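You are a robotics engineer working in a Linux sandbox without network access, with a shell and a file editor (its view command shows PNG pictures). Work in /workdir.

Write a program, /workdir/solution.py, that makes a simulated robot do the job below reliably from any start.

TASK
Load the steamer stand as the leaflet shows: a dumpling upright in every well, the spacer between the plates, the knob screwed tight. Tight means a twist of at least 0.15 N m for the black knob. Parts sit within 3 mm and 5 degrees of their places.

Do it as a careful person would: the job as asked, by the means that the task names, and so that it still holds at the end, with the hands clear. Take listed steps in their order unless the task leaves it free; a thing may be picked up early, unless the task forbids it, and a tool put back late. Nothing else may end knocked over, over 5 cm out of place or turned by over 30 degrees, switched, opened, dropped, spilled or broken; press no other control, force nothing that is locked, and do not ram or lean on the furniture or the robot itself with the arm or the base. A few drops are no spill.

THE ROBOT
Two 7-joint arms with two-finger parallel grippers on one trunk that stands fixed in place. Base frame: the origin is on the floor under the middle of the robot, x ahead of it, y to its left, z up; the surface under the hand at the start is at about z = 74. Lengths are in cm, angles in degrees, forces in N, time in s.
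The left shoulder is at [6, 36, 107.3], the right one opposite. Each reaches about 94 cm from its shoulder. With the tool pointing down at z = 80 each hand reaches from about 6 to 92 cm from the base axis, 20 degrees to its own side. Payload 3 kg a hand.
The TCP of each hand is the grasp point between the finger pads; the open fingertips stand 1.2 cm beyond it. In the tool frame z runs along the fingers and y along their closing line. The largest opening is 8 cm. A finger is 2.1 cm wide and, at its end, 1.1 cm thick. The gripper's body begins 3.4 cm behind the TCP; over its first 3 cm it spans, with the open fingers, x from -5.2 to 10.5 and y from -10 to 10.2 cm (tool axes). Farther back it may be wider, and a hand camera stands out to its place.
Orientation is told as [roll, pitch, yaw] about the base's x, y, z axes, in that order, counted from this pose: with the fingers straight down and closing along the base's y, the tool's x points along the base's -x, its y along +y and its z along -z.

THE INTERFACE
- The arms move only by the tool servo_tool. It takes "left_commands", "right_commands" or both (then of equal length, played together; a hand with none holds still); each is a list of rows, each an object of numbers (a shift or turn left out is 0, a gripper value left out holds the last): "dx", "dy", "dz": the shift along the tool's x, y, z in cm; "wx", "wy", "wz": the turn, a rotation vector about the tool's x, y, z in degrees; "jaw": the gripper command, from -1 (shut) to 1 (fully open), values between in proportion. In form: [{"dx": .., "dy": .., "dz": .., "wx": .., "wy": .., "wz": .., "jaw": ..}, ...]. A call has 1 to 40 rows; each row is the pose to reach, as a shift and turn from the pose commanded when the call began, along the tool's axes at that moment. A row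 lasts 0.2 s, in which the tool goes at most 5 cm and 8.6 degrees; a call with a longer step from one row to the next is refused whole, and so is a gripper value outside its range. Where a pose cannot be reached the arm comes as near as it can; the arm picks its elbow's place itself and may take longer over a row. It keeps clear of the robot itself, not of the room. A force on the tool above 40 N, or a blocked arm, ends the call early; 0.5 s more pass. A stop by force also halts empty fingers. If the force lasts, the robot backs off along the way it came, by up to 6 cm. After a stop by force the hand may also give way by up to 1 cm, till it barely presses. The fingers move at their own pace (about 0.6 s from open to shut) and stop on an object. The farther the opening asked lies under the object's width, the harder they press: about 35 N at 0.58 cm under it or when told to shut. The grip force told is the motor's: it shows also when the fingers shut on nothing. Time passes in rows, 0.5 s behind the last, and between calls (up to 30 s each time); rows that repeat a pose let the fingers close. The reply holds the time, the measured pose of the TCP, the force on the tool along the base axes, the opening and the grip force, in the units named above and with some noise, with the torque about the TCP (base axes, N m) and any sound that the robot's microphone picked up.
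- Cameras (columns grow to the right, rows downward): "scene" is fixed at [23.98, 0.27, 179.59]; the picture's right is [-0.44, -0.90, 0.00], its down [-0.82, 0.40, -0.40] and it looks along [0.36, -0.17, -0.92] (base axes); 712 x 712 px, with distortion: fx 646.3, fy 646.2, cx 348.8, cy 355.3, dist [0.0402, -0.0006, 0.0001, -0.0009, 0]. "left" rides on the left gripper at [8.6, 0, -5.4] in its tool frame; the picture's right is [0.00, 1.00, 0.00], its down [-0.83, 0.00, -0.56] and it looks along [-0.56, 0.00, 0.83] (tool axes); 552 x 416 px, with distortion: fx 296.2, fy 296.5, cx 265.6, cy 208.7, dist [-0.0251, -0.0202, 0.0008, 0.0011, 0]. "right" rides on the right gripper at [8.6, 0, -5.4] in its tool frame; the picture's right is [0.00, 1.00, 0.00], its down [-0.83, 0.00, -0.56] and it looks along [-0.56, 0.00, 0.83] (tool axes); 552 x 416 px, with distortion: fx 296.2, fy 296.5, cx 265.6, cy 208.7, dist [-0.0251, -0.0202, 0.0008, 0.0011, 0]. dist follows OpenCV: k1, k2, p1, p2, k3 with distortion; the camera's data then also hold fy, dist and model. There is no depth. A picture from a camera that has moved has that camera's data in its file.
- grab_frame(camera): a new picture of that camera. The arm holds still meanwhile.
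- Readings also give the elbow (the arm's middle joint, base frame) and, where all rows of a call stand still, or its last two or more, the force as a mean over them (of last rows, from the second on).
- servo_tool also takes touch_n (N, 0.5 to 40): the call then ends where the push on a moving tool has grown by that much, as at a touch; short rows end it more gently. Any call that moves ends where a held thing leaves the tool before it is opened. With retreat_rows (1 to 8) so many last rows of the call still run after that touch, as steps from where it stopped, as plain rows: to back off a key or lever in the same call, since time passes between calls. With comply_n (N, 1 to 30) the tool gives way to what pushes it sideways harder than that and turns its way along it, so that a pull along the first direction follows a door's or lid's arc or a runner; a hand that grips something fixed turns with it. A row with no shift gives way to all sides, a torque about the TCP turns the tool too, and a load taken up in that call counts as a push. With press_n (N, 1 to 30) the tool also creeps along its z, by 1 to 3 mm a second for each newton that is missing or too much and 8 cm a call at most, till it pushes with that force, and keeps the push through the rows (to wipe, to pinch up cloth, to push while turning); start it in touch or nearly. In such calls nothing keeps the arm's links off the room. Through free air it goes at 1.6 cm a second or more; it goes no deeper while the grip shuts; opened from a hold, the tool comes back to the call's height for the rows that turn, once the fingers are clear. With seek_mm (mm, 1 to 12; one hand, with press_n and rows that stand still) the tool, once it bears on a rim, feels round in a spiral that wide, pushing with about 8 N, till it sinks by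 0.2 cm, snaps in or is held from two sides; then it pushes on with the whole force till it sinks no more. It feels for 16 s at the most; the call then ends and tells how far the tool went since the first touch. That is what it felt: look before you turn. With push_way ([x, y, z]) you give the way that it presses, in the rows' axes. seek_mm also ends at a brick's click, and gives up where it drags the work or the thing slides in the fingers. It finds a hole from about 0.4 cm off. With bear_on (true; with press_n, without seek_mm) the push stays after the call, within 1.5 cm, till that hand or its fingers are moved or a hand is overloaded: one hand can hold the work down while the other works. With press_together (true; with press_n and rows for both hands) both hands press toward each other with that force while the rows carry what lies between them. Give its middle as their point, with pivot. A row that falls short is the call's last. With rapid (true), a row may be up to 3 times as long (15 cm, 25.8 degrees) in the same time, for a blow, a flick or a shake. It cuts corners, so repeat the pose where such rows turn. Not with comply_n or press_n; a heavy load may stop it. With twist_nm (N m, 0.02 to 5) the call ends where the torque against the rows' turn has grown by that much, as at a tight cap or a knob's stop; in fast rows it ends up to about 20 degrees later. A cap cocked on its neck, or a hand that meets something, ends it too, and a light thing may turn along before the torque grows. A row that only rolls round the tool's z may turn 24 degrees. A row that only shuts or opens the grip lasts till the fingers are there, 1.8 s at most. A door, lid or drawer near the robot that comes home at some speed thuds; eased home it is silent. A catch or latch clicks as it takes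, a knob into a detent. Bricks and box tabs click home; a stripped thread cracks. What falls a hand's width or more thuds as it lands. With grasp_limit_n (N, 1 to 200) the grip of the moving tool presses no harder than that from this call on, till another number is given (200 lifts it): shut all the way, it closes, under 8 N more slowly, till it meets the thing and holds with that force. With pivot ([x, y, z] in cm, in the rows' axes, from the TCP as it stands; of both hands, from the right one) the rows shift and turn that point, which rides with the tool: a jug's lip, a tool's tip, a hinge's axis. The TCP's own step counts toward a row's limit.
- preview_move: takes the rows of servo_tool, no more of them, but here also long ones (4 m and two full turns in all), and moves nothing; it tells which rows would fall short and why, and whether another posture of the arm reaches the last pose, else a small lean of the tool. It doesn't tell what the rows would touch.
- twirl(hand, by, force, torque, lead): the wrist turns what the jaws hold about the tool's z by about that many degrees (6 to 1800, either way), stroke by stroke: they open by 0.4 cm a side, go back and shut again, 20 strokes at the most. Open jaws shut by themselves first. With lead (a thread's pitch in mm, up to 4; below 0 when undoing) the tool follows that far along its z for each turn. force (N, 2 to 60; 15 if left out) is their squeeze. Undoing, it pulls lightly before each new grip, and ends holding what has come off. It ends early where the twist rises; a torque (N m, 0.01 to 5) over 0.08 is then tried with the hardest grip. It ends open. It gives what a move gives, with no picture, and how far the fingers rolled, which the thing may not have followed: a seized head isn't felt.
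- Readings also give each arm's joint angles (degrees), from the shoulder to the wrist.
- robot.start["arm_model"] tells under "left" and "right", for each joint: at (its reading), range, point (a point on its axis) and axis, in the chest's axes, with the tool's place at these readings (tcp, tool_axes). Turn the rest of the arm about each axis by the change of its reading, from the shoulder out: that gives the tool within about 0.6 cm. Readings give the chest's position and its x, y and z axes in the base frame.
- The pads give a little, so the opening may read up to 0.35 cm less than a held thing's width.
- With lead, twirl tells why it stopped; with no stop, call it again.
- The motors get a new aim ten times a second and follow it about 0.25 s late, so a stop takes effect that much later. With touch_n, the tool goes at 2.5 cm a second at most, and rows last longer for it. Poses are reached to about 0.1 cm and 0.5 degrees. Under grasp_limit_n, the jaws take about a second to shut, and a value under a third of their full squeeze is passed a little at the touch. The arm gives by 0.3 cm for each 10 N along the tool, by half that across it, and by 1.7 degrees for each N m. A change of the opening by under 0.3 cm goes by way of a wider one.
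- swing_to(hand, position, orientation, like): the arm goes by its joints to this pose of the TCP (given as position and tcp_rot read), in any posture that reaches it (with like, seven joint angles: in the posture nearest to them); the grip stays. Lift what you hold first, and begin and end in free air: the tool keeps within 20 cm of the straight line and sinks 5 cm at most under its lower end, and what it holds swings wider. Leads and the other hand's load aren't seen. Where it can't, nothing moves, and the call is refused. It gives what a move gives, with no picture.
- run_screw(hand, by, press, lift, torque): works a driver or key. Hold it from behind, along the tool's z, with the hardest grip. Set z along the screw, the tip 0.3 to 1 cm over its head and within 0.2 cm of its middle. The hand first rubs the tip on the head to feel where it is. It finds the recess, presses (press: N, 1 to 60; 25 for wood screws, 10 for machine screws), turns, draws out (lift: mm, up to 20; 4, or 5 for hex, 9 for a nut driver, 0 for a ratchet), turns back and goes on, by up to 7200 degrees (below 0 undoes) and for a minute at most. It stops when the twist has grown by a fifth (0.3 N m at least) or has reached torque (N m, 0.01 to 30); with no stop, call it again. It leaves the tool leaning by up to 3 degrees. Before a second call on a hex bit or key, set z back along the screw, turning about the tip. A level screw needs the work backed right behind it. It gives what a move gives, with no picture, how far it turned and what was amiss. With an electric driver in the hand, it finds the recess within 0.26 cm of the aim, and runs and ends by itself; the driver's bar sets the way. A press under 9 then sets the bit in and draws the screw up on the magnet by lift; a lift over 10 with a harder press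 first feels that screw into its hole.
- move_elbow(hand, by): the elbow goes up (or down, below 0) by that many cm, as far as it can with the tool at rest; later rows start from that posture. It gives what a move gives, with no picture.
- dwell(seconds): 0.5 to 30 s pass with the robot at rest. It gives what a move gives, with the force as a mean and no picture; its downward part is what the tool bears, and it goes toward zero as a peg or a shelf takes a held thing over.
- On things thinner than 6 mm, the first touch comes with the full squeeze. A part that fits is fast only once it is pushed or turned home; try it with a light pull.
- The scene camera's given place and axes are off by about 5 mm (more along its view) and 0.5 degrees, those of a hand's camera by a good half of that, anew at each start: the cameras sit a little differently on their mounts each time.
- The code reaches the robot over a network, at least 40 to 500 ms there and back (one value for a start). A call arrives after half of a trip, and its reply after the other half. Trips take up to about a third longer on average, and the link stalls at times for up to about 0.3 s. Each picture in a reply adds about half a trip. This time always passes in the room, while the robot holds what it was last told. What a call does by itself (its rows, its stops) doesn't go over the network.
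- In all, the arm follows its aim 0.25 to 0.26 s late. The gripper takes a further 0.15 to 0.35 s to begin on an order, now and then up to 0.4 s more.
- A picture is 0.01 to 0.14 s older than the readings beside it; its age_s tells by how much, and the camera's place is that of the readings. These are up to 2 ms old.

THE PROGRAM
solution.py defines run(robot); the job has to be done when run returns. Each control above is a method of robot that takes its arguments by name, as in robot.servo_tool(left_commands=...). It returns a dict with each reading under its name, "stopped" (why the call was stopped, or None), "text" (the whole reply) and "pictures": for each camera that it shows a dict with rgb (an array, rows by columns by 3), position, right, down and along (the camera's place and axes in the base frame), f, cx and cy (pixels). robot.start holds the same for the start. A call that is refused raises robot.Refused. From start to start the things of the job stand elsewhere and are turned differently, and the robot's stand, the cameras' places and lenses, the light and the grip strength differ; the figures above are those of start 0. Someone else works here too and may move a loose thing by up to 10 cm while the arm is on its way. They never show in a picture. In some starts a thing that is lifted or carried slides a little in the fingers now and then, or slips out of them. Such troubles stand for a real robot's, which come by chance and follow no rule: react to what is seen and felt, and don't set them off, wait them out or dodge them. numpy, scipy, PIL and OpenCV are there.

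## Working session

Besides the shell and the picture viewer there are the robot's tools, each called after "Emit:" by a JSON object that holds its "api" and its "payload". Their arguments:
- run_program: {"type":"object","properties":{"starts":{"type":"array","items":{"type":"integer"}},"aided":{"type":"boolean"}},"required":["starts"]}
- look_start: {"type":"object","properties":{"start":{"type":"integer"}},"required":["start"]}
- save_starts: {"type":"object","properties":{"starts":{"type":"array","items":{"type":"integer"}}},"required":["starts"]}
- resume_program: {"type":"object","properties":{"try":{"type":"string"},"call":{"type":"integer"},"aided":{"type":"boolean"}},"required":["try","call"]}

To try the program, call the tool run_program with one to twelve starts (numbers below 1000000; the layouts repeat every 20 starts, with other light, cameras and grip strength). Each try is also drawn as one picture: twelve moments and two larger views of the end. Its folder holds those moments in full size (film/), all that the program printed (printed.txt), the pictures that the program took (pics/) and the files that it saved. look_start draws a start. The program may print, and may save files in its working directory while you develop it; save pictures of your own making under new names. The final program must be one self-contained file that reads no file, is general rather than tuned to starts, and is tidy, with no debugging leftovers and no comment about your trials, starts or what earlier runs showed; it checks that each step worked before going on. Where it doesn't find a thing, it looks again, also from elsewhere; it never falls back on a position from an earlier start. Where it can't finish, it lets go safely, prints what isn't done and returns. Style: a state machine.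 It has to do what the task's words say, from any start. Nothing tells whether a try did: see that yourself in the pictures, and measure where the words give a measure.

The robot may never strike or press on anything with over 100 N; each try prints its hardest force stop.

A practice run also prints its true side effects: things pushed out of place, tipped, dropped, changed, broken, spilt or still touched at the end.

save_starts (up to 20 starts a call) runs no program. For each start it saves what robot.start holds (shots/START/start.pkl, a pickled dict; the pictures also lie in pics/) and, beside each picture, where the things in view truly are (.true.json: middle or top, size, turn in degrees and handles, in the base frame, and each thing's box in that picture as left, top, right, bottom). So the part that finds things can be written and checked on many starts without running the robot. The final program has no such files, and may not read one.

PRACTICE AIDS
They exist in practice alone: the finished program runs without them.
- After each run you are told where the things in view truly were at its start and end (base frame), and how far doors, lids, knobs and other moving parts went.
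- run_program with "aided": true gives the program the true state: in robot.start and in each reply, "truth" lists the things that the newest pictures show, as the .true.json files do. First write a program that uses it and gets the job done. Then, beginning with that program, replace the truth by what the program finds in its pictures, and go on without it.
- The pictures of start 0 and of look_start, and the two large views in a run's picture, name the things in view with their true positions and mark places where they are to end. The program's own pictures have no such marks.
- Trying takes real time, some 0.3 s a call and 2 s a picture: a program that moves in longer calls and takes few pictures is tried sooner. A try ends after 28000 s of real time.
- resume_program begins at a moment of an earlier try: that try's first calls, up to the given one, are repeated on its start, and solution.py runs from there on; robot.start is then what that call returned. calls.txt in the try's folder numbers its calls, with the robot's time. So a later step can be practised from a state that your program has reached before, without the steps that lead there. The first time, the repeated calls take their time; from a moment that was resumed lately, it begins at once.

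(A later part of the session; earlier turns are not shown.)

View /workdir/dev/a.png

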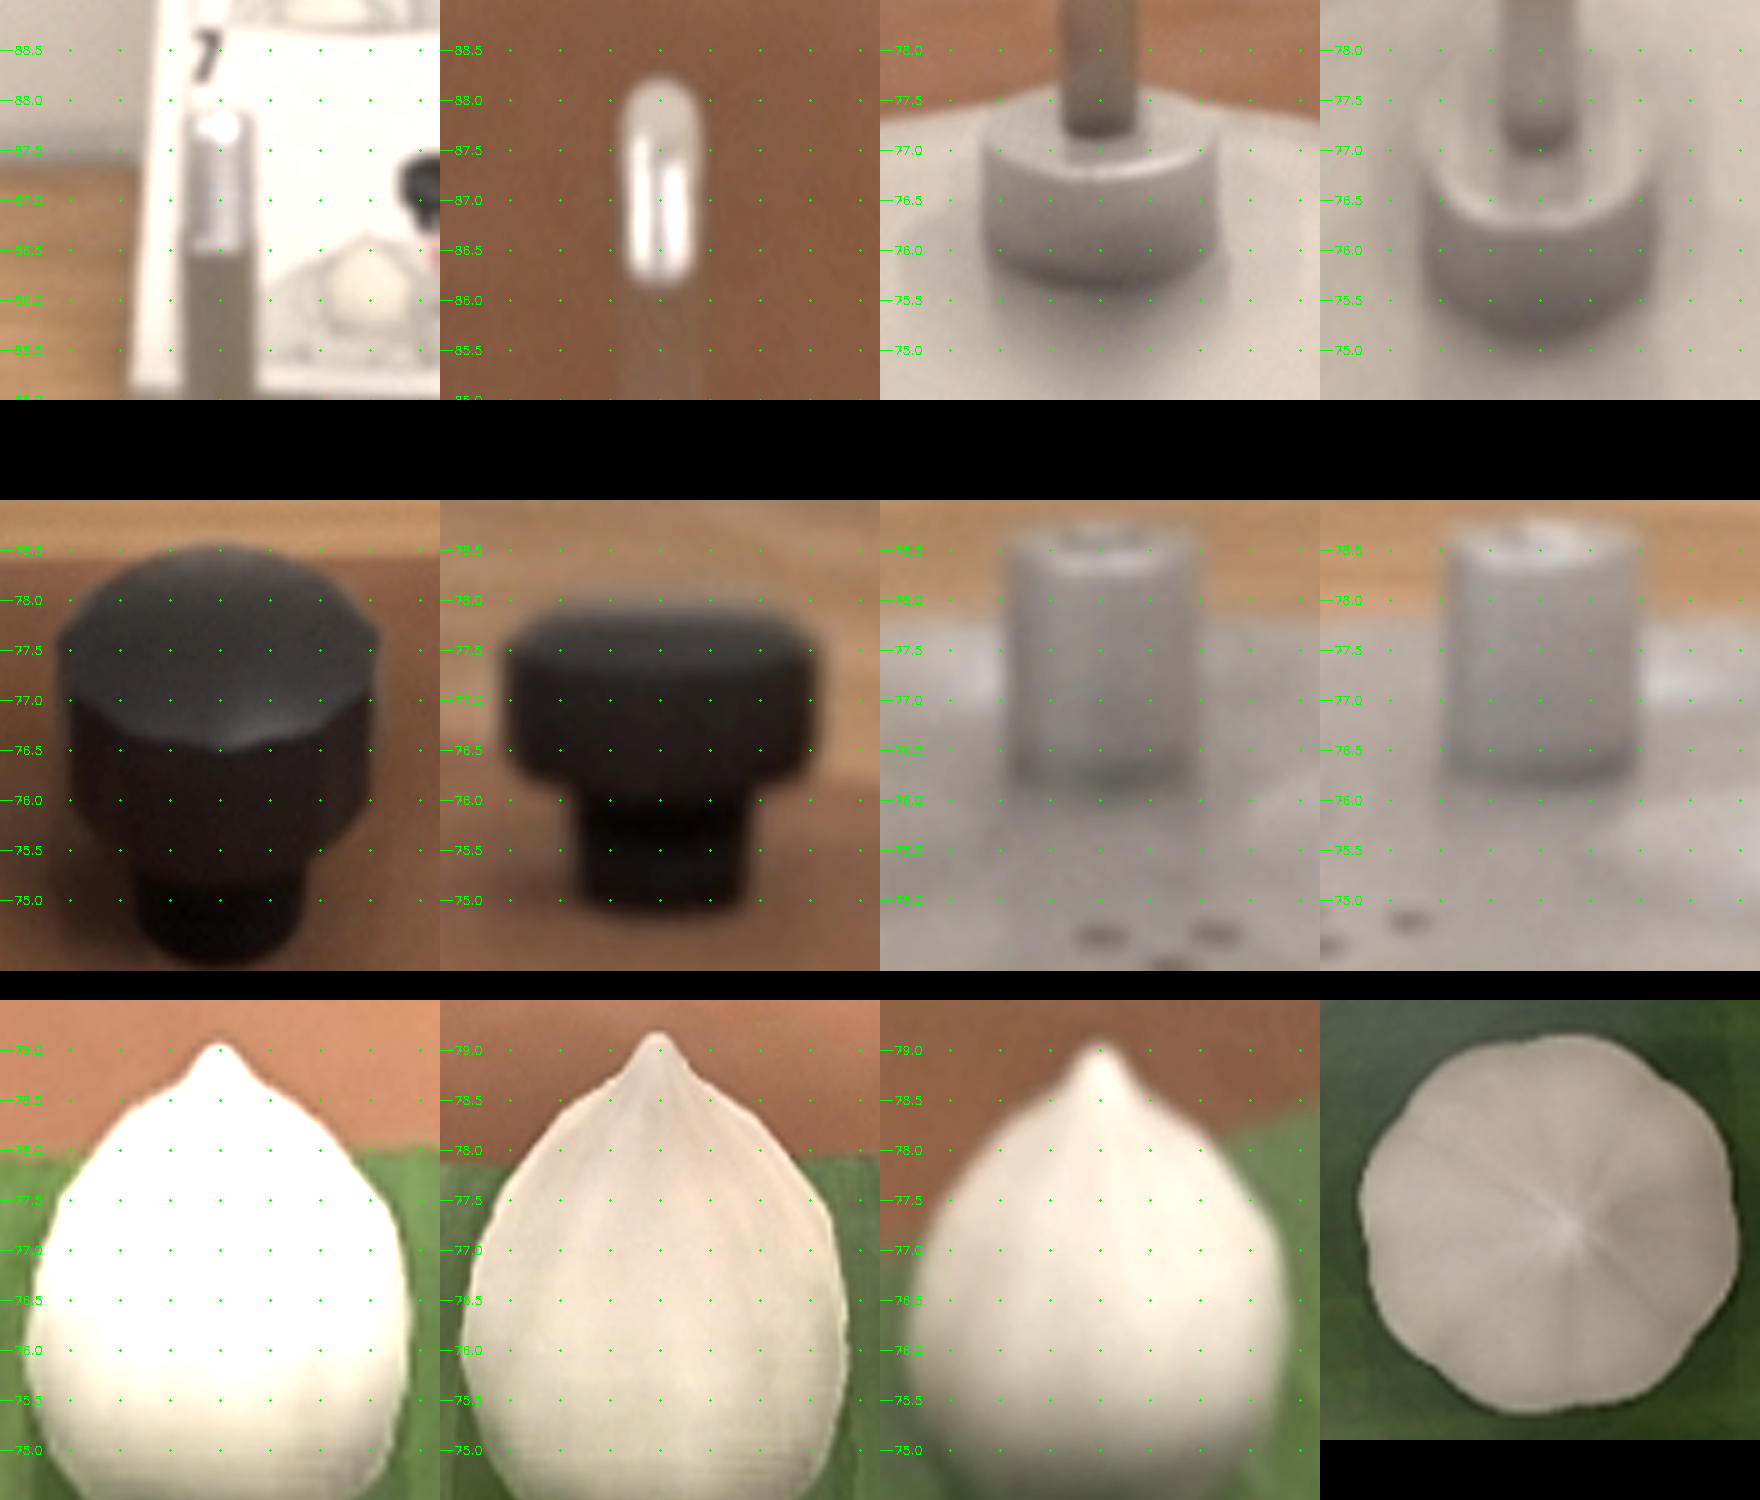

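```bash
cd /workdir; cat > dev/lib1.py <<'E'
import numpy as np, cv2, pickle, time
from scipy.spatial.transform import Rotation as Rot
R0=np.diag([-1.,1,-1])
def rpy(r,p,y): return Rot.from_euler('xyz',[r,p,y],degrees=True).as_matrix()@R0
def att(yaw,tilt=0): return rpy(0,tilt,yaw)
def az(a): return np.array([np.cos(np.radians(a)),np.sin(np.radians(a)),0])
KEYS=['dx','dy','dz','wx','wy','wz']
class Arm:
    def __init__(s,bot,h):
        s.b=bot; s.h=h; s.cp=s.p; s.cR=s.R
        r=bot.last[h+'_tcp_rot']; s.tilt=r[1]; s.yaw=r[2]
    @property
    def p(s): return np.array(s.b.last[s.h+'_position'])
    @property
    def R(s): return rpy(*s.b.last[s.h+'_tcp_rot'])
    def get(s,k): return s.b.last[s.h+'_'+k]
    def log(s,tag):
        l=s.b.last; extra=[x for x in l['text'].split('\n') if not x.startswith(('t:','left_','right_','chest','left joints','right joints'))]
        print('%6.1f'%l['t'],s.h[0],tag,'p',s.get('position'),'r',s.get('tcp_rot'),'F',s.get('contact_force'),'T',s.get('torque'),'op',s.get('opening'),s.get('finger_force'),'J',s.get('joint angles'),extra)
    def sync(s):
        s.cp=s.p; s.cR=s.R
    def go(s,p=None,yaw=None,tilt=None,step=4.,jaw=None,hold=1,tag='go',**kw):
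        p=s.cp if p is None else np.array(p,float); yaw=s.yaw if yaw is None else yaw; tilt=s.tilt if tilt is None else tilt
        n=int(max(1,np.ceil(np.linalg.norm(p-s.cp)/step),np.ceil(np.hypot(yaw-s.yaw,tilt-s.tilt)/7.5)))
        path=[(s.cp+(p-s.cp)*i/n,att(s.yaw+(yaw-s.yaw)*i/n,s.tilt+(tilt-s.tilt)*i/n)) for i in list(range(1,n+1))+[n]*hold]
        s.yaw,s.tilt=yaw,tilt
        per=40 if np.hypot(yaw-s.yaw,0)<1 and n<=39 and np.allclose(path[0][1],path[-1][1],atol=0.05) else 22
        for k in range(0,len(path),per):
            rows=[]
            for q,Q in path[k:k+per]:
                r=dict(zip(KEYS,map(float,np.r_[s.cR.T@(q-s.cp),Rot.from_matrix(s.cR.T@Q).as_rotvec(degrees=True)])))
                if jaw is not None: r['jaw']=jaw
                rows.append(r)
            rep=s.b.upd(s.b.r.servo_tool(**{s.h+'_commands':rows},**kw))
            p0=s.cp; s.cp,s.cR=q,Q
            if rep['stopped']:
                d=q-p0
                if np.linalg.norm(d)>1e-6: s.cp=p0+d*np.clip((s.p-p0)@d/(d@d),0,1)
                break
            if 'press_n' in kw: s.cp=s.p
        s.log(tag+' %s'%np.round(p,2))
        return rep
    def settle(s,p,tol=0.05,n=4):
        p=np.array(p,float)
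        for i in range(n):
            e=p-s.p
            if np.linalg.norm(e[:2])<tol: break
            s.go(s.cp+e*0.8,hold=0,tag='settle')
    def jaw(s,w,**kw):
        s.b.upd(s.b.r.servo_tool(**{s.h+'_commands':[{'jaw':w/4-1}]*1},**kw)); s.log('jaw %.1f'%w)
class Bot:
    def __init__(s,robot):
        s.r=robot; s.last=dict(robot.start); s.shots=[]
        s.L=Arm(s,'left'); s.Rr=Arm(s,'right')
    def upd(s,rep):
        s.last.update(rep); return rep
    def shot(s,c,name=''):
        rep=s.r.grab_frame(camera=c); s.last['truth']=rep.get('truth')
        s.shots.append((name,c,dict(rep,state={k:v for k,v in s.last.items() if k not in('pictures','arm_model')})))
        return rep['pictures'][c]
    def save(s): pickle.dump(s.shots,open('shots.pkl','wb'))
    def things(s,name): return [t for t in s.last['truth'] if name in t['name'] and 'leaflet' not in t['name']]
    def tell(s,name):
        for t in s.things(name): print('      TRUE',t['name'],t['centre'],'yaw',t['yaw'],'tilt',t['tilt'],t['foot_top_z'])
    def look(s,target,dist,R):
        return np.array(target)-dist*(R@[-0.5625,0,0.8268])-R@[8.62,0,-5.41]
E
cat dev/lib1.py > solution.py; cat >> solution.py <<'E'
def run(robot):
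    b=Bot(robot); L,R=b.L,b.Rr
    try: job(b,L,R)
    finally: b.save()
def job(b,L,R):
    robot=b.r
    S=np.array([56,-3,0.]); up=np.array([0,0,1.])
    R.go([50,-28,95],yaw=60,tilt=-15)
    # plate 1
    P=np.array([53,24,0.]); yaw=70; T=52
    off=0.2*az(yaw)
    L.go(P+off+up*95,yaw,T); L.go(P+off+up*84,jaw=0); b.shot('left','p1 above')
    L.go(P+off+up*79.5); L.settle(P+off+up*79.5); L.go(L.cp-up*1.4,step=0.5,touch_n=4)
    b.shot('left','p1 pre')
    L.jaw(0); g=L.p-P; b.shot('left','p1 grip')
    L.go(L.cp+up*14,step=2); b.shot('left','p1 lifted')
    L.go(S+g+up*13.3,step=3); L.settle(S+g+up*13.3); b.shot('left','p1 over'); b.shot('right','p1 over'); b.tell('plate')
    L.go(L.cp-up*2,step=0.2,touch_n=4,hold=0); b.shot('left','p1 in')
    L.go(L.cp-up*9.5,step=0.5,touch_n=5,hold=0); b.shot('left','p1 down'); b.shot('right','p1 down'); b.shot('scene'); b.tell('steamer')
    L.jaw(3.5); L.go(L.cp-L.cR[:,2]*6,step=2); L.go(L.cp+up*12); L.go([55,30,100],0,0); b.shot('scene'); b.tell('steamer')
    def dumpling(D,wa,zb,yaw):
        R.go(D+up*92,0,0,jaw=0.5); R.go(D+up*81); b.shot('right','d above'); R.go(D+up*77.2,step=1.5); b.shot('right','d pre')
        R.jaw(0,grasp_limit_n=6); g=R.p-D; g[2]-=75; b.shot('right','d grip')
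        R.go(R.cp+up*15,step=2.5); W=S+4.6*az(wa)
        R.go(W+up*92,yaw,step=3); b.shot('right','d over'); b.tell('dumpling')
        z=zb+g[2]
        R.go(W+up*(z+0.8),step=2,touch_n=4); R.settle(W+up*(z+0.8)); b.shot('right','d low')
        R.go(R.cp-up*1.3,step=0.15,touch_n=1.5,hold=0)
        R.jaw(4.6); R.go(R.cp*[1,1,0]+up*92,step=2); b.shot('right','d done'); b.tell('dumpling'); b.tell('plate')
    ds=[np.array([x,y,0.]) for x in (50,60) for y in (-19,-28.5,-38)]
    dumpling(ds[0],0,77.5,22); dumpling(ds[1],120,77.5,98); dumpling(ds[2],240,77.5,218)
    # spacer
    C=np.array([72,-19,0.])
    R.go(C+up*92,0,0,jaw=0); R.go(C+up*81); b.shot('right','s above'); R.go(C+up*77.2,step=1.5); R.settle(C+up*77.2)
    R.jaw(0,grasp_limit_n=20); g=R.p-C; b.shot('right','s grip')
    R.go(R.cp+up*14,step=2.5); R.go(S+g+up*13.3,step=3); R.settle(S+g+up*13.3); b.shot('right','s over')
    R.go(R.cp-up*2,step=0.2,touch_n=4,hold=0); b.shot('right','s in')
    R.go(R.cp*[1,1,0]+up*84.7,step=0.5,touch_n=4,hold=0); R.jaw(3); R.go(R.cp*[1,1,0]+up*93); b.shot('right','s done'); b.tell('spacer'); b.tell('steamer')
    R.go([50,-28,95],yaw=60,tilt=-15)
    # plate 2
    P=np.array([69.5,14,0.])
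    L.go(P+up*95,0,0,jaw=0); L.go(P+up*82); b.shot('left','p2 above'); L.go(P+up*77.9,step=1.5); L.settle(P+up*77.9)
    L.jaw(0); g=L.p-P; b.shot('left','p2 grip'); L.go(L.cp+up*14,step=2)
    L.go(S+up*(g[2]+13.5),60,step=3); L.settle(S+up*(g[2]+13.3)); b.shot('left','p2 over'); b.shot('right','p2 over')
    L.go(L.cp-up*2,step=0.2,touch_n=4,hold=0); b.shot('left','p2 in')
    L.go(L.cp-up*4,step=0.4,touch_n=5,hold=0); b.shot('left','p2 down'); L.jaw(3.5); L.go(L.cp+up*10); L.go([55,30,100],0,0); b.shot('scene'); b.tell('steamer'); b.tell('spacer')
    dumpling(ds[3],60,83.3,60); dumpling(ds[4],180,83.3,180); dumpling(ds[5],300,83.3,-60)
    R.go([50,-28,95],yaw=60,tilt=-15)
    # knob
    K=np.array([72,32,0.])
    L.go(K+up*95,0,0,jaw=0.3); L.go(K+up*82); b.shot('left','k above'); L.go(K+up*77.3,step=1.5); L.settle(K+up*77.3)
    L.jaw(0); g=L.p-K; b.shot('left','k grip'); L.go(L.cp+up*14,step=2)
    L.go(S+g+up*13.4,step=3); L.settle(S+g+up*13.3); b.shot('left','k over'); b.shot('right','k over')
    L.go(L.cp-up*2,step=0.15,touch_n=4,hold=0); b.shot('right','k on'); b.tell('knob'); b.tell('steamer')
E
```

```text
(no output)
```

Emit:
{"api": "run_program", "payload": {"starts": [3], "aided": true}}

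```text
start 3: the program ran to its end; ended at 342 s after 190 calls; force stops 0; side effects: stand knob is still touched; picture: runs/006_start3/film.png
truly, at the start (base frame, cm): steamer stand middle [56.0, -3.0, 81.4], turned -90.0 degrees; steamer plate middle [69.5, 14.0, 76.8], turned -90.0 degrees; rice dumpling middle [50.0, -19.0, 76.9], turned -90.0 degrees; rice dumpling middle [50.0, -28.5, 76.9], turned -53.0 degrees; rice dumpling middle [50.0, -38.0, 76.9], turned -16.0 degrees; steamer plate middle [53.0, 24.0, 76.8], turned -90.0 degrees; rice dumpling middle [60.0, -19.0, 76.9], turned -90.0 degrees; rice dumpling middle [60.0, -28.5, 76.9], turned -53.0 degrees; rice dumpling middle [60.0, -38.0, 76.9], turned -16.0 degrees; brass spacer middle [72.0, -19.0, 76.1], turned -90.0 degrees; black knob middle [72.0, 32.0, 76.4], turned -90.0 degrees; brown board middle [61.0, -3.0, 74.5], turned -90.0 degrees
truly, at the end (base frame, cm): steamer stand middle [55.4, -3.3, 81.4], turned -90.0 degrees; steamer plate middle [61.9, 6.9, 78.7], turned -22.0 degrees; rice dumpling middle [60.0, -3.5, 79.5], turned -45.0 degrees; rice dumpling middle [53.4, 0.7, 79.4], turned 47.0 degrees; rice dumpling middle [53.2, -7.5, 79.6], turned -161.0 degrees; steamer plate middle [55.4, -3.3, 79.0], turned -92.0 degrees; rice dumpling middle [71.0, 8.4, 76.4], turned -24.0 degrees; rice dumpling middle [51.6, -2.8, 80.5], turned 126.0 degrees; rice dumpling middle [65.9, -38.0, 76.9], turned -19.0 degrees; brass spacer middle [56.9, -0.2, 79.5], turned -79.0 degrees; black knob middle [56.0, -3.0, 89.3], turned -90.0 degrees; brown board middle [61.0, -3.0, 74.5], turned -90.0 degrees; steamer stand leaflet middle [92.3, -23.2, 87.3], turned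 -97.0 degrees
 124 [73.2, 79.6]
      TRUE rice dumpling [51.6, -2.8, 80.5] yaw 126.0 tilt 1 [78.5, 82.5]
      TRUE rice dumpling [65.9, -38.0, 76.9] yaw -19.0 tilt 0 [75.0, 78.9]
      TRUE steamer plate [61.9, 6.9, 78.7] yaw -22.0 tilt 22 [72.9, 84.5]
      TRUE steamer plate [55.4, -3.4, 79.0] yaw -91.0 tilt 1 [77.0, 81.0]
 320.4 r go [ 50. -28.  95.] p [50.0, -27.92, 95.03] r [-0.3, -15.3, 60.1] F [-0.1, 0.5, 0.0] T [0.0, -0.01, -0.01] op 4.63 0.1 J [42.2, -11.0, -34.5, 152.4, 12.3, 27.6, -62.8] []
 322.5 l go [72. 32. 95.] p [71.8, 32.09, 94.75] r [-0.3, 0.2, 0.2] F [0.4, -0.2, -0.7] T [0.01, -0.01, 0.02] op 5.23 0.1 J [0.6, 26.6, 3.1, 100.3, -1.3, 53.3, 4.3] []
 324.5 l go [72. 32. 82.] p [71.88, 31.93, 81.81] r [-0.3, 0.1, 0.2] F [-0.1, -0.1, 0.5] T [0.0, -0.01, -0.01] op 5.23 0.1 J [1.1, 39.0, 2.5, 101.2, -2.0, 39.9, 4.8] []
 327.2 l go [72.  32.  77.3] p [71.85, 31.92, 77.19] r [-0.3, 0.0, 0.2] F [0.5, 0.4, 0.4] T [0.01, 0.0, -0.03] op 5.23 0.0 J [1.4, 44.3, 2.3, 99.8, -2.1, 35.9, 4.9] []
 328.3 l settle [72.12 32.06 77.39] p [71.96, 31.99, 77.33] r [-0.3, 0.1, 0.2] F [0.5, 0.8, 0.1] T [0.01, -0.02, 0.02] op 5.23 0.1 J [1.3, 44.4, 2.3, 99.5, -2.1, 36.3, 4.9] []
 329.9 l jaw 0.0 p [71.95, 31.98, 77.31] r [-0.3, 0.1, 0.2] F [-0.1, -0.5, -0.6] T [0.0, 0.0, 0.0] op 3.09 29.4 J [1.3, 44.4, 2.3, 99.5, -2.1, 36.2, 4.9] []
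 333.1 l go [72.12 32.06 91.39] p [72.04, 32.07, 91.34] r [-0.3, 0.1, 0.2] F [-0.6, 0.1, 0.1] T [0.0, 0.02, 0.01] op 3.09 29.8 J [0.9, 29.7, 2.8, 100.8, -1.4, 49.6, 4.4] []
 336.9 l go [55.95 -3.02 90.71] p [55.84, -3.15, 90.65] r [-0.3, 0.0, -0.2] F [0.0, 0.0, -0.3] T [0.01, -0.03, 0.01] op 3.09 29.2 J [28.2, 26.3, 10.7, 108.2, -6.2, 45.9, 41.9] []
 338.1 l settle [56.04 -2.92 90.68] p [55.96, -3.05, 90.66] r [-0.3, 0.0, -0.2] F [1.2, 0.2, 0.5] T [0.0, -0.01, 0.0] op 3.09 29.5 J [28.1, 26.3, 10.6, 108.1, -6.2, 46.0, 41.8] []
 341.6 l go [56.04 -2.92 88.68] p [55.93, -3.02, 90.13] r [-0.2, 0.0, -0.2] F [-0.4, -0.1, -0.2] T [0.01, 0.0, -0.01] op 3.09 28.6 J [28.2, 26.8, 10.5, 108.3, -6.4, 45.4, 41.9] ["stopped in row 6 (left hand): the force on the tool changed by as much as was asked; the commanded pose now lies on the row's line, as far along as the tool got"]
      TRUE black knob [56.0, -3.0, 89.3] yaw -90.0 tilt 0 [87.8, 90.8]
      TRUE steamer stand [55.4, -3.3, 81.4] yaw -90.0 tilt 0 [75.0, 87.8]
      TRUE steamer plate [61.9, 6.9, 78.7] yaw -22.0 tilt 22 [72.9, 84.5]
      TRUE steamer plate [55.4, -3.4, 79.0] yaw -91.0 tilt 1 [77.0, 81.0]
```

```bash
cd /workdir/runs/006_start3; sed 's/the force on the tool changed.*got/TOUCH/; s/ T \[[^]]*\]//' printed.txt | grep -v "TRUE rice.*76.9\]" | cut -c1-230 | head -75
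```

```text
   3.0 r go [ 50. -28.  95.] p [50.0, -27.95, 94.98] r [-0.1, -14.9, 60.1] F [0.1, -0.5, 0.9] op 7.98 0.0 J [18.7, -9.0, -10.0, 151.8, 20.8, 29.2, -68.9] []
   6.6 l go [53.07 24.19 95.  ] p [53.0, 24.31, 95.09] r [0.2, 51.9, 70.0] F [0.3, 0.7, 0.4] op 8.0 0.1 J [-28.1, 12.8, 27.0, 127.7, 44.7, 70.8, 42.4] []
   8.4 l go [53.07 24.19 84.  ] p [53.11, 24.23, 84.16] r [0.1, 51.9, 69.9] F [-0.2, 0.2, 1.0] op 4.0 0.0 J [-26.9, 27.9, 26.8, 126.6, 42.6, 58.6, 36.5] []
  10.7 l go [53.07 24.19 79.5 ] p [53.08, 24.2, 79.52] r [0.1, 51.8, 69.9] F [0.4, -0.4, 0.0] op 4.0 0.1 J [-25.4, 34.6, 25.4, 124.7, 42.1, 54.3, 34.0] []
  12.4 l go [53.07 24.19 78.1 ] p [53.08, 24.14, 78.15] r [0.1, 51.8, 69.9] F [0.4, 0.9, 0.0] op 4.0 0.0 J [-24.9, 36.6, 25.0, 124.0, 42.0, 53.2, 33.3] []
  14.7 l jaw 0.0 p [53.09, 24.14, 78.15] r [0.1, 51.8, 69.9] F [-0.5, -0.3, -0.3] op 1.95 29.2 J [-24.9, 36.6, 25.0, 124.0, 42.0, 53.2, 33.2] []
  18.1 l go [53.07 24.19 92.1 ] p [52.96, 24.12, 92.12] r [0.1, 51.8, 69.9] F [-0.3, 0.2, -0.8] op 1.95 28.8 J [-27.8, 16.5, 27.3, 128.0, 44.3, 67.2, 40.8] []
  21.9 l go [56.09 -2.86 91.45] p [56.13, -2.85, 91.53] r [0.1, 51.8, 69.9] F [0.2, -1.1, -1.5] op 1.95 28.4 J [-5.5, 32.9, 36.7, 111.8, 48.2, 46.3, 59.5] []
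      TRUE steamer plate [69.5, 14.0, 76.8] yaw -90.0 tilt 0 [75.0, 78.6]
      TRUE steamer plate [56.1, -3.0, 90.2] yaw -90.0 tilt 0 [88.3, 92.0]
  26.1 l go [56.09 -2.86 89.45] p [56.06, -2.86, 89.46] r [0.1, 51.8, 69.9] F [-0.1, -0.1, -0.7] op 1.95 28.6 J [-4.9, 35.2, 36.2, 111.6, 48.2, 44.7, 57.9] []
  31.8 l go [56.09 -2.86 79.95] p [56.13, -2.83, 80.33] r [0.1, 51.8, 69.9] F [-0.8, 0.2, -0.4] op 1.95 28.5 J [-2.2, 46.9, 33.6, 107.9, 47.9, 39.2, 51.6] ["stopped in row 19 (left hand): TOUCH"]
      TRUE steamer stand [56.0, -3.0, 81.4] yaw -90.0 tilt 0 [75.0, 87.8]
      TRUE steamer plate [69.5, 14.0, 76.8] yaw -90.0 tilt 0 [75.0, 78.6]
      TRUE steamer plate [56.1, -3.0, 79.0] yaw -90.0 tilt 0 [77.2, 80.8]
  35.4 l jaw 3.5 p [56.1, -2.85, 80.32] r [0.1, 51.8, 69.9] F [-0.1, 1.0, 0.3] op 3.57 0.0 J [-2.2, 46.9, 33.6, 107.9, 47.9, 39.2, 51.5] []
  37.4 l go [57.71  1.58 84.02] p [57.67, 1.63, 84.05] r [0.1, 51.8, 69.9] F [-0.4, 0.2, 0.6] op 3.57 0.0 J [-6.7, 40.8, 32.8, 110.3, 46.8, 45.1, 52.2] []
  39.1 l go [57.71  1.58 96.02] p [57.68, 1.53, 95.99] r [0.1, 51.8, 69.9] F [0.5, 0.3, 0.7] op 3.57 0.0 J [-9.3, 26.4, 34.9, 112.3, 47.8, 54.3, 60.3] []
  42.8 l go [ 55.  30. 100.] p [54.88, 30.03, 100.02] r [-0.2, -0.1, -0.1] F [0.0, -0.8, -0.3] op 3.57 0.1 J [-15.2, -4.6, 22.0, 134.8, 2.5, 49.4, 5.0] []
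      TRUE steamer stand [56.0, -3.0, 81.4] yaw -90.0 tilt 0 [75.0, 87.8]
      TRUE steamer plate [69.5, 14.0, 76.8] yaw -90.0 tilt 0 [75.0, 78.6]
      TRUE steamer plate [56.0, -3.0, 79.0] yaw -90.0 tilt 0 [77.2, 80.8]
  46.5 r go [ 50. -19.  92.] p [50.02, -18.98, 91.96] r [-0.2, -0.3, 0.1] F [-0.8, -0.7, 0.0] op 6.01 0.0 J [16.0, 1.3, 5.1, 142.5, -0.6, 36.0, 21.6] []
  48.2 r go [ 50. -19.  81.] p [49.98, -19.03, 80.93] r [-0.2, 0.0, 0.1] F [-0.5, -0.3, -0.2] op 6.01 0.0 J [16.6, 17.8, 3.9, 142.2, -4.1, 20.2, 24.1] []
  50.6 r go [ 50.  -19.   77.2] p [50.0, -18.93, 77.2] r [-0.2, 0.0, 0.1] F [-0.8, 1.0, -0.2] op 6.01 0.0 J [17.5, 24.1, 2.8, 140.7, -5.3, 15.3, 25.1] []
  54.3 r jaw 0.0 p [50.0, -18.92, 77.21] r [-0.2, -0.1, 0.1] F [-0.4, -0.8, 0.1] op 3.7 3.8 J [17.5, 24.1, 2.9, 140.8, -5.2, 15.3, 25.0] []
  57.3 r go [ 50.  -19.   92.2] p [50.08, -18.94, 92.29] r [-0.2, -0.1, 0.1] F [-0.2, 0.0, -0.2] op 3.7 4.1 J [15.6, 1.1, 5.6, 142.1, -0.5, 36.9, 21.5] []
  59.8 r go [60.6 -3.  92. ] p [60.61, -2.96, 92.12] r [-0.3, 0.0, 22.0] F [0.5, -0.7, -0.4] op 3.7 3.9 J [21.5, 25.7, 10.5, 106.6, -6.4, 48.3, 13.4] []
      TRUE rice dumpling [60.6, -3.0, 91.9] yaw -68.0 tilt 0 [89.9, 93.8]
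  66.0 r go [60.6  -3.   80.51] p [60.73, -3.01, 81.97] r [-0.3, 0.0, 21.9] F [0.0, -0.2, -1.0] op 3.7 3.4 J [22.8, 36.2, 8.8, 106.5, -8.8, 38.0, 14.9] ["stopped in row 6 (right hand): TOUCH"]
  67.1 r settle [60.5  -2.99 80.8 ] p [60.56, -2.99, 80.76] r [-0.2, 0.5, 21.8] F [1.4, 0.4, 1.2] op 3.7 4.4 J [22.9, 37.5, 8.7, 106.2, -8.9, 37.4, 15.1] []
  69.2 r go [60.5  -2.99 79.5 ] p [60.56, -2.96, 80.74] r [-0.2, 0.4, 21.8] F [0.3, 0.7, -0.2] op 3.7 3.9 J [22.9, 37.6, 8.6, 106.2, -8.9, 37.3, 15.1] ["stopped in row 2 (right hand): TOUCH"]
  70.8 r jaw 4.6 p [60.58, -2.96, 80.74] r [-0.2, 0.2, 21.8] F [0.4, 1.0, 0.2] op 4.62 0.0 J [22.9, 37.6, 8.6, 106.3, -8.9, 37.1, 15.2] []
  73.1 r go [60.5  -2.99 92.  ] p [60.56, -2.95, 92.09] r [-0.1, 0.0, 21.9] F [0.2, 0.5, 0.1] op 4.62 0.1 J [21.5, 25.6, 10.6, 106.7, -6.3, 48.2, 13.4] []
      TRUE rice dumpling [60.4, -3.1, 79.5] yaw -68.0 tilt 6 [77.3, 81.7]
      TRUE steamer plate [69.5, 14.0, 76.8] yaw -90.0 tilt 0 [75.0, 78.6]
      TRUE steamer plate [55.4, -3.4, 79.0] yaw -90.0 tilt 2 [76.9, 81.1]
  76.4 r go [ 50.  -28.5  92. ] p [50.0, -28.47, 92.06] r [-0.2, -0.1, -0.1] F [-0.4, 0.0, 0.1] op 6.01 0.0 J [8.1, -2.6, 1.7, 147.2, -0.3, 35.3, 10.1] []
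  78.2 r go [ 50.  -28.5  81. ] p [49.88, -28.4, 81.13] r [-0.2, -0.1, -0.1] F [-0.4, 0.6, 0.6] op 6.01 0.1 J [8.3, 14.7, 1.3, 147.3, -1.9, 18.0, 11.4] []
  80.6 r go [ 50.  -28.5  77.2] p [49.96, -28.45, 77.32] r [-0.2, -0.1, -0.1] F [-0.4, 1.1, -0.2] op 6.01 0.0 J [8.6, 21.6, 0.8, 145.7, -2.4, 12.6, 11.8] []
  84.8 r jaw 0.0 p [49.96, -28.45, 77.29] r [-0.2, -0.1, -0.1] F [-0.8, 0.7, 0.0] op 3.72 6.4 J [8.6, 21.6, 0.8, 145.7, -2.4, 12.5, 11.8] []
  87.9 r go [ 50.  -28.5  92.2] p [50.01, -28.41, 92.3] r [-0.2, -0.2, -0.1] F [0.3, 0.1, -0.6] op 3.72 6.7 J [7.8, -3.0, 2.0, 147.1, -0.2, 35.7, 10.1] []
  91.9 r go [53.7   0.98 92.  ] p [53.67, 1.05, 92.06] r [-0.3, -0.2, 97.9] F [0.4, -0.3, -1.2] op 3.72 6.2 J [19.7, 21.1, 19.0, 115.1, -9.6, 44.9, -53.6] []
      TRUE rice dumpling [60.4, -3.2, 79.5] yaw -68.0 tilt 6 [77.3, 81.7]
      TRUE rice dumpling [53.7, 1.1, 91.7] yaw 45.0 tilt 0 [89.8, 93.7]
  98.3 r go [53.7   0.98 80.59] p [53.73, 0.93, 80.59] r [-0.3, -0.2, 97.8] F [0.6, -0.8, 0.4] op 3.72 6.6 J [22.4, 34.0, 15.1, 114.8, -15.5, 32.8, -49.7] []
  99.4 r settle [53.68  1.03 80.59] p [53.68, 1.04, 80.59] r [-0.3, -0.2, 97.8] F [0.4, 0.5, -0.2] op 3.72 6.8 J [22.5, 34.0, 15.1, 114.7, -15.5, 32.8, -49.6] []
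 100.5 r settle [53.69  0.98 80.59] p [53.69, 0.96, 80.58] r [-0.3, -0.2, 97.8] F [-0.1, -0.3, 0.4] op 3.72 7.1 J [22.4, 34.0, 15.1, 114.7, -15.5, 32.8, -49.7] []
 103.2 r go [53.69  0.98 79.29] p [53.75, 0.93, 80.1] r [-0.3, -0.2, 97.7] F [0.1, 0.7, 0.1] op 3.72 7.1 J [22.5, 34.6, 14.9, 114.6, -15.8, 32.4, -49.5] ["stopped in row 6 (right hand): TOUCH"]
 104.9 r jaw 4.6 p [53.75, 0.94, 80.1] r [0.2, 0.0, 97.7] F [-0.1, -0.8, -0.1] op 4.6 0.2 J [22.5, 34.8, 15.0, 114.2, -15.6, 33.1, -49.7] []
 107.4 r go [53.69  0.98 92.  ] p [53.76, 0.99, 92.0] r [0.2, 0.0, 97.7] F [-0.6, 0.0, -0.8] op 4.6 0.0 J [19.0, 21.5, 19.6, 114.5, -9.8, 45.7, -53.4] []
      TRUE rice dumpling [60.4, -3.2, 79.5] yaw -69.0 tilt 5 [77.4, 81.7]
      TRUE rice dumpling [53.6, 0.8, 79.6] yaw 46.0 tilt 5 [77.5, 81.7]
      TRUE steamer plate [69.5, 14.0, 76.8] yaw -90.0 tilt 0 [75.0, 78.6]
      TRUE steamer plate [55.4, -3.3, 79.0] yaw -91.0 tilt 2 [76.8, 81.2]
 112.0 r go [ 50. -38.  92.] p [49.96, -38.01, 92.16] r [0.0, -0.3, 0.1] F [0.4, 0.4, -0.4] op 6.01 0.0 J [-1.3, -3.8, -1.4, 148.4, -0.1, 35.1, -2.7] []
 113.7 r go [ 50. -38.  81.] p [50.03, -38.01, 80.99] r [0.0, -0.2, 0.2] F [0.6, -0.5, -0.5] op 6.01 0.0 J [-1.4, 14.4, -1.0, 148.2, 0.9, 17.1, -3.5] []
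 116.1 r go [ 50.  -38.   77.2] p [50.04, -38.02, 77.22] r [0.0, -0.2, 0.2] F [0.3, 0.8, -0.2] op 6.01 0.1 J [-1.8, 21.3, -0.7, 146.7, 1.3, 11.7, -3.8] []
 119.5 r jaw 0.0 p [50.04, -38.01, 77.23] r [0.0, -0.3, 0.2] F [0.3, -0.1, -0.2] op 3.69 5.4 J [-1.7, 21.3, -0.7, 146.7, 1.3, 11.7, -3.8] []
 122.7 r go [ 50.  -38.   92.2] p [49.98, -37.98, 92.21] r [0.0, -0.3, 0.2] F [0.1, 0.1, -1.7] op 3.69 5.5 J [-1.2, -3.8, -1.4, 148.4, -0.1, 35.1, -2.7] []
 131.0 r go [53.7  -6.98 92.  ] p [53.75, -6.93, 92.02] r [0.1, 0.0, -142.3] F [1.4, 0.1, 0.5] op 3.69 5.5 J [11.0, 14.6, 20.5, 124.8, -7.8, 41.7, -180.9] []
      TRUE rice dumpling [60.4, -3.2, 79.5] yaw -69.0 tilt 5 [77.4, 81.7]
      TRUE rice dumpling [53.6, 0.8, 79.6] yaw 46.0 tilt 5 [77.5, 81.7]
      TRUE rice dumpling [53.8, -6.9, 91.8] yaw -158.0 tilt 0 [89.8, 93.7]
 137.1 r go [53.7  -6.98 80.53] p [53.71, -6.98, 81.93] r [0.1, 0.1, -141.9] F [-1.4, 0.1, 0.2] op 3.69 5.0 J [14.8, 26.8, 15.6, 124.9, -14.2, 29.8, -176.9] ["stopped in row 6 (right hand): TOUCH"]
 139.2 r go [53.7  -6.98 80.63] p [53.71, -6.97, 81.91] r [0.1, 0.1, -141.9] F [-1.3, -0.3, -0.9] op 3.69 5.0 J [14.8, 26.8, 15.6, 124.9, -14.3, 29.8, -176.8] ["stopped in row 3 (right hand): TOUCH"]
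 140.8 r jaw 4.6 p [53.72, -6.96, 81.93] r [0.1, 0.1, -141.9] F [1.0, -0.8, -0.1] op 4.6 0.2 J [14.8, 26.8, 15.6, 124.9, -14.3, 29.8, -176.8] []
 143.2 r go [53.7  -6.98 92.  ] p [53.71, -6.96, 92.04] r [0.1, 0.1, -141.9] F [0.2, -0.8, 0.2] op 4.6 0.1 J [10.9, 14.5, 20.6, 124.9, -7.8, 41.6, -181.3] []
      TRUE rice dumpling [60.3, -3.3, 79.6] yaw -69.0 tilt 5 [77.4, 81.8]
      TRUE rice dumpling [53.5, 0.8, 79.6] yaw 46.0 tilt 3 [77.5, 81.7]
      TRUE rice dumpling [53.4, -7.1, 79.7] yaw -159.0 tilt 8 [77.4, 81.9]
      TRUE steamer plate [69.5, 14.0, 76.8] yaw -90.0 tilt 0 [75.0, 78.6]
      TRUE steamer plate [55.4, -3.3, 79.0] yaw -92.0 tilt 0 [77.2, 80.8]
 152.2 r go [ 72. -19.  92.] p [72.06, -18.96, 91.96] r [0.0, 0.1, 0.0] F [0.1, 0.6, 0.3] op 3.99 0.0 J [27.9, 33.6, -15.8, 94.7, 10.9, 53.3, 8.0] []
 153.9 r go [ 72. -19.  81.] p [72.04, -19.04, 80.95] r [0.1, 0.1, 0.0] F [-0.1, -0.5, 1.4] op 3.99 0.0 J [27.1, 44.3, -14.4, 94.6, 14.9, 43.1, 5.6] []
```

View /workdir/runs/006_start3/film.png

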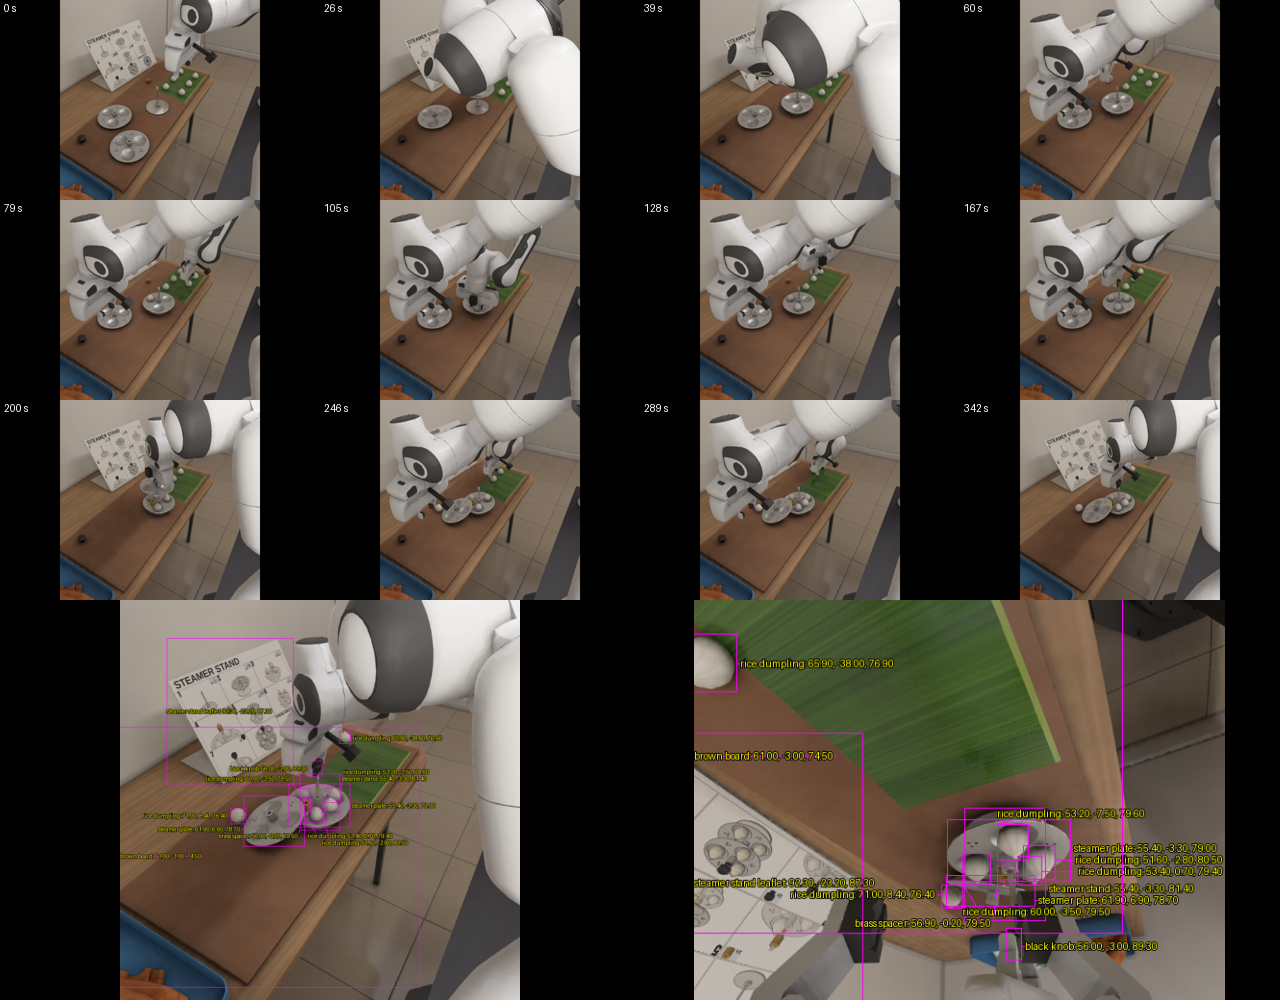

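```bash
cd /workdir; cp solution.py dev/proto1.py; cat dev/lib1.py > solution.py; cat >> solution.py <<'E'
def run(robot):
    b=Bot(robot); L,R=b.L,b.Rr; up=np.array([0,0,1.])
    L.go([50,35,100]); R.go([56,-3,92],jaw=0.15); b.shot('right')
    def probe(x,y,tilt=0,yaw=0):
        c=np.array(b.things('steamer stand')[0]['centre'])*[1,1,0]
        p=c+x*az(yaw)-y*az(yaw+90)
        R.go(p+up*90.5,yaw,tilt); R.settle(p+up*90.5,tol=0.08,n=2)
        R.go(R.cp-up*12,step=0.5,touch_n=2.5,hold=0)
        t=b.things('steamer stand')[0]
        print('PROBE',x,y,tilt,'tip in tool',(R.R.T@(c+up*87.8-R.p)).round(2),'depth %.2f'%(87.8-R.p[2]),bool(b.last['stopped']),t['centre'],t['tilt'])
        R.go(R.cp*[1,1,0]+up*90.5)
    for x,y in [(4.6,0),(4.27,1.7),(4.27,-1.7),(4.43,1.25),(4.43,-1.25),(4.0,2.3),(4.0,-2.3),(3.75,1.7),(3.75,-1.7),(4.8,1.7),(4.8,-1.7),(5.5,1.7),(7,1.7),(7,-1.7),(7,2.3),(-4.27,1.7),(-4.27,-1.7),(-4.0,2.4),(-4,-2.4),(-4,3.2),(-5.3,0),(-5.8,0)]:
        probe(x,y)
    for tilt,x,y in [(10,4.27,1.7),(10,4.27,-1.7),(15,4,2.3),(15,4,-2.3),(20,3.5,3),(20,3.5,-3),(-15,-4.6,0),(-20,-4.6,0)]:
        probe(x,y,tilt)
E
```

```text
(no output)
```

Emit:
{"api": "run_program", "payload": {"starts": [3], "aided": true}}

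```text
start 3: the program ran to its end; ended at 281 s after 109 calls; force stops 0; side effects: none; picture: runs/007_start3/film.png
truly, at the start (base frame, cm): steamer stand middle [56.0, -3.0, 81.4], turned -90.0 degrees; steamer plate middle [69.5, 14.0, 76.8], turned -90.0 degrees; rice dumpling middle [50.0, -19.0, 76.9], turned -90.0 degrees; rice dumpling middle [50.0, -28.5, 76.9], turned -53.0 degrees; rice dumpling middle [50.0, -38.0, 76.9], turned -16.0 degrees; steamer plate middle [53.0, 24.0, 76.8], turned -90.0 degrees; rice dumpling middle [60.0, -19.0, 76.9], turned -90.0 degrees; rice dumpling middle [60.0, -28.5, 76.9], turned -53.0 degrees; rice dumpling middle [60.0, -38.0, 76.9], turned -16.0 degrees; brass spacer middle [72.0, -19.0, 76.1], turned -90.0 degrees; black knob middle [72.0, 32.0, 76.4], turned -90.0 degrees; brown board middle [61.0, -3.0, 74.5], turned -90.0 degrees
truly, at the end (base frame, cm): steamer stand middle [55.9, -3.0, 81.4], turned -90.0 degrees; steamer plate middle [69.5, 14.0, 76.8], turned -90.0 degrees; rice dumpling middle [50.0, -19.0, 76.9], turned -90.0 degrees; rice dumpling middle [50.0, -28.5, 76.9], turned -53.0 degrees; rice dumpling middle [50.0, -38.0, 76.9], turned -16.0 degrees; steamer plate middle [53.0, 24.0, 76.8], turned -90.0 degrees; rice dumpling middle [60.0, -19.0, 76.9], turned -90.0 degrees; rice dumpling middle [60.0, -28.5, 76.9], turned -53.0 degrees; rice dumpling middle [60.0, -38.0, 76.9], turned -16.0 degrees; brass spacer middle [72.0, -19.0, 76.1], turned -90.0 degrees; black knob middle [72.0, 32.0, 76.4], turned -90.0 degrees; brown board middle [61.0, -3.0, 74.5], turned -90.0 degrees; orange t-shirt middle [53.9, 56.2, 77.8]; blue plastic basin middle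 [64.5, 55.7, 76.5], turned -90.0 degrees; checked towel middle [74.3, 56.5, 76.9]
, -0.02] op 4.6 0.0 J [22.3, 37.7, 11.3, 87.4, 3.9, 72.6, 30.3] []
 250.5 r settle [59.5  -0.1  90.56] p [59.5, -0.06, 90.54] r [0.2, 20.1, 0.3] F [-0.3, -0.6, -0.7] T [0.01, -0.03, 0.0] op 4.6 0.0 J [22.1, 37.8, 11.2, 87.1, 3.9, 72.8, 30.1] []
 251.7 r settle [ 5.942e+01 -5.000e-02  9.053e+01] p [59.39, -0.02, 90.54] r [0.2, 20.1, 0.3] F [0.6, 0.2, 0.2] T [0.03, -0.03, 0.0] op 4.6 0.1 J [22.2, 37.6, 11.2, 87.4, 4.0, 72.7, 30.2] []
 257.4 r go [ 5.942e+01 -5.000e-02  7.853e+01] p [59.45, 0.02, 78.53] r [0.2, 20.1, 0.3] F [-0.1, 0.4, 0.2] T [-0.01, -0.02, -0.02] op 4.6 0.1 J [23.2, 49.1, 10.2, 86.6, 3.0, 62.1, 29.0] []
PROBE 3.5 -3 20 tip in tool [ 6.53 -2.98 -7.49] depth 9.27 False [55.9, -3.0, 81.4] 0
 259.2 r go [ 5.942e+01 -5.000e-02  9.050e+01] p [59.46, -0.12, 90.45] r [0.2, 20.1, 0.3] F [-0.5, 0.1, 0.9] T [-0.01, 0.01, -0.02] op 4.6 0.0 J [22.2, 37.7, 11.1, 87.4, 4.0, 72.6, 30.0] []
 261.3 r go [51.3 -3.  90.5] p [51.32, -2.99, 90.52] r [-0.2, -15.1, 0.1] F [-0.4, 0.1, 0.2] T [0.01, 0.05, -0.01] op 4.6 0.2 J [34.7, 12.9, 1.5, 132.6, -23.4, 24.0, 56.6] []
 267.1 r go [51.3 -3.  78.5] p [51.31, -3.02, 78.45] r [-0.2, -15.0, 0.0] F [-0.1, -0.2, -0.5] T [0.0, -0.02, 0.01] op 4.6 0.1 J [40.5, 30.2, -6.4, 129.2, -33.0, 10.2, 67.2] []
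PROBE -4.6 0 -15 tip in tool [-6.85 -0.01 -7.84] depth 9.35 False [55.9, -3.0, 81.4] 0
 269.0 r go [51.3 -3.  90.5] p [51.19, -3.03, 90.58] r [-0.2, -15.0, 0.1] F [0.6, 0.6, 0.1] T [-0.02, -0.04, -0.04] op 4.6 0.1 J [34.6, 12.7, 1.6, 132.8, -23.2, 24.1, 56.5] []
 270.3 r go [51.3 -3.  90.5] p [51.21, -3.06, 90.55] r [0.0, -19.7, -0.1] F [0.5, -1.7, 0.6] T [0.02, 0.01, 0.02] op 4.6 0.1 J [37.8, 12.4, -2.2, 134.3, -33.1, 20.1, 65.7] []
 271.5 r settle [51.37 -2.95 90.46] p [51.39, -2.96, 90.5] r [0.0, -19.7, -0.1] F [-0.1, -0.1, 0.8] T [0.01, -0.02, -0.02] op 4.6 0.0 J [37.7, 12.7, -2.2, 134.0, -33.0, 20.2, 65.6] []
 272.7 r settle [51.3  -2.98 90.46] p [51.26, -3.0, 90.48] r [0.0, -19.7, -0.1] F [-0.4, 0.6, -0.5] T [0.0, 0.01, 0.03] op 4.6 0.0 J [37.8, 12.6, -2.3, 134.2, -33.2, 20.1, 65.7] []
 278.6 r go [51.3  -2.98 78.46] p [51.3, -2.95, 78.46] r [0.1, -19.7, -0.1] F [-0.6, -0.3, 0.0] T [0.01, -0.01, 0.02] op 4.6 0.1 J [44.6, 30.8, -11.7, 128.8, -48.2, 7.0, 82.6] []
PROBE -4.6 0 -20 tip in tool [-7.48 -0.03 -7.24] depth 9.34 False [55.9, -3.0, 81.4] 0
 280.7 r go [51.3  -2.98 90.5 ] p [51.25, -2.89, 90.4] r [0.1, -19.9, -0.1] F [-0.4, -0.7, 0.3] T [-0.01, 0.0, 0.0] op 4.6 0.0 J [36.5, 12.8, -1.0, 134.0, -34.3, 20.0, 66.7] []
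```

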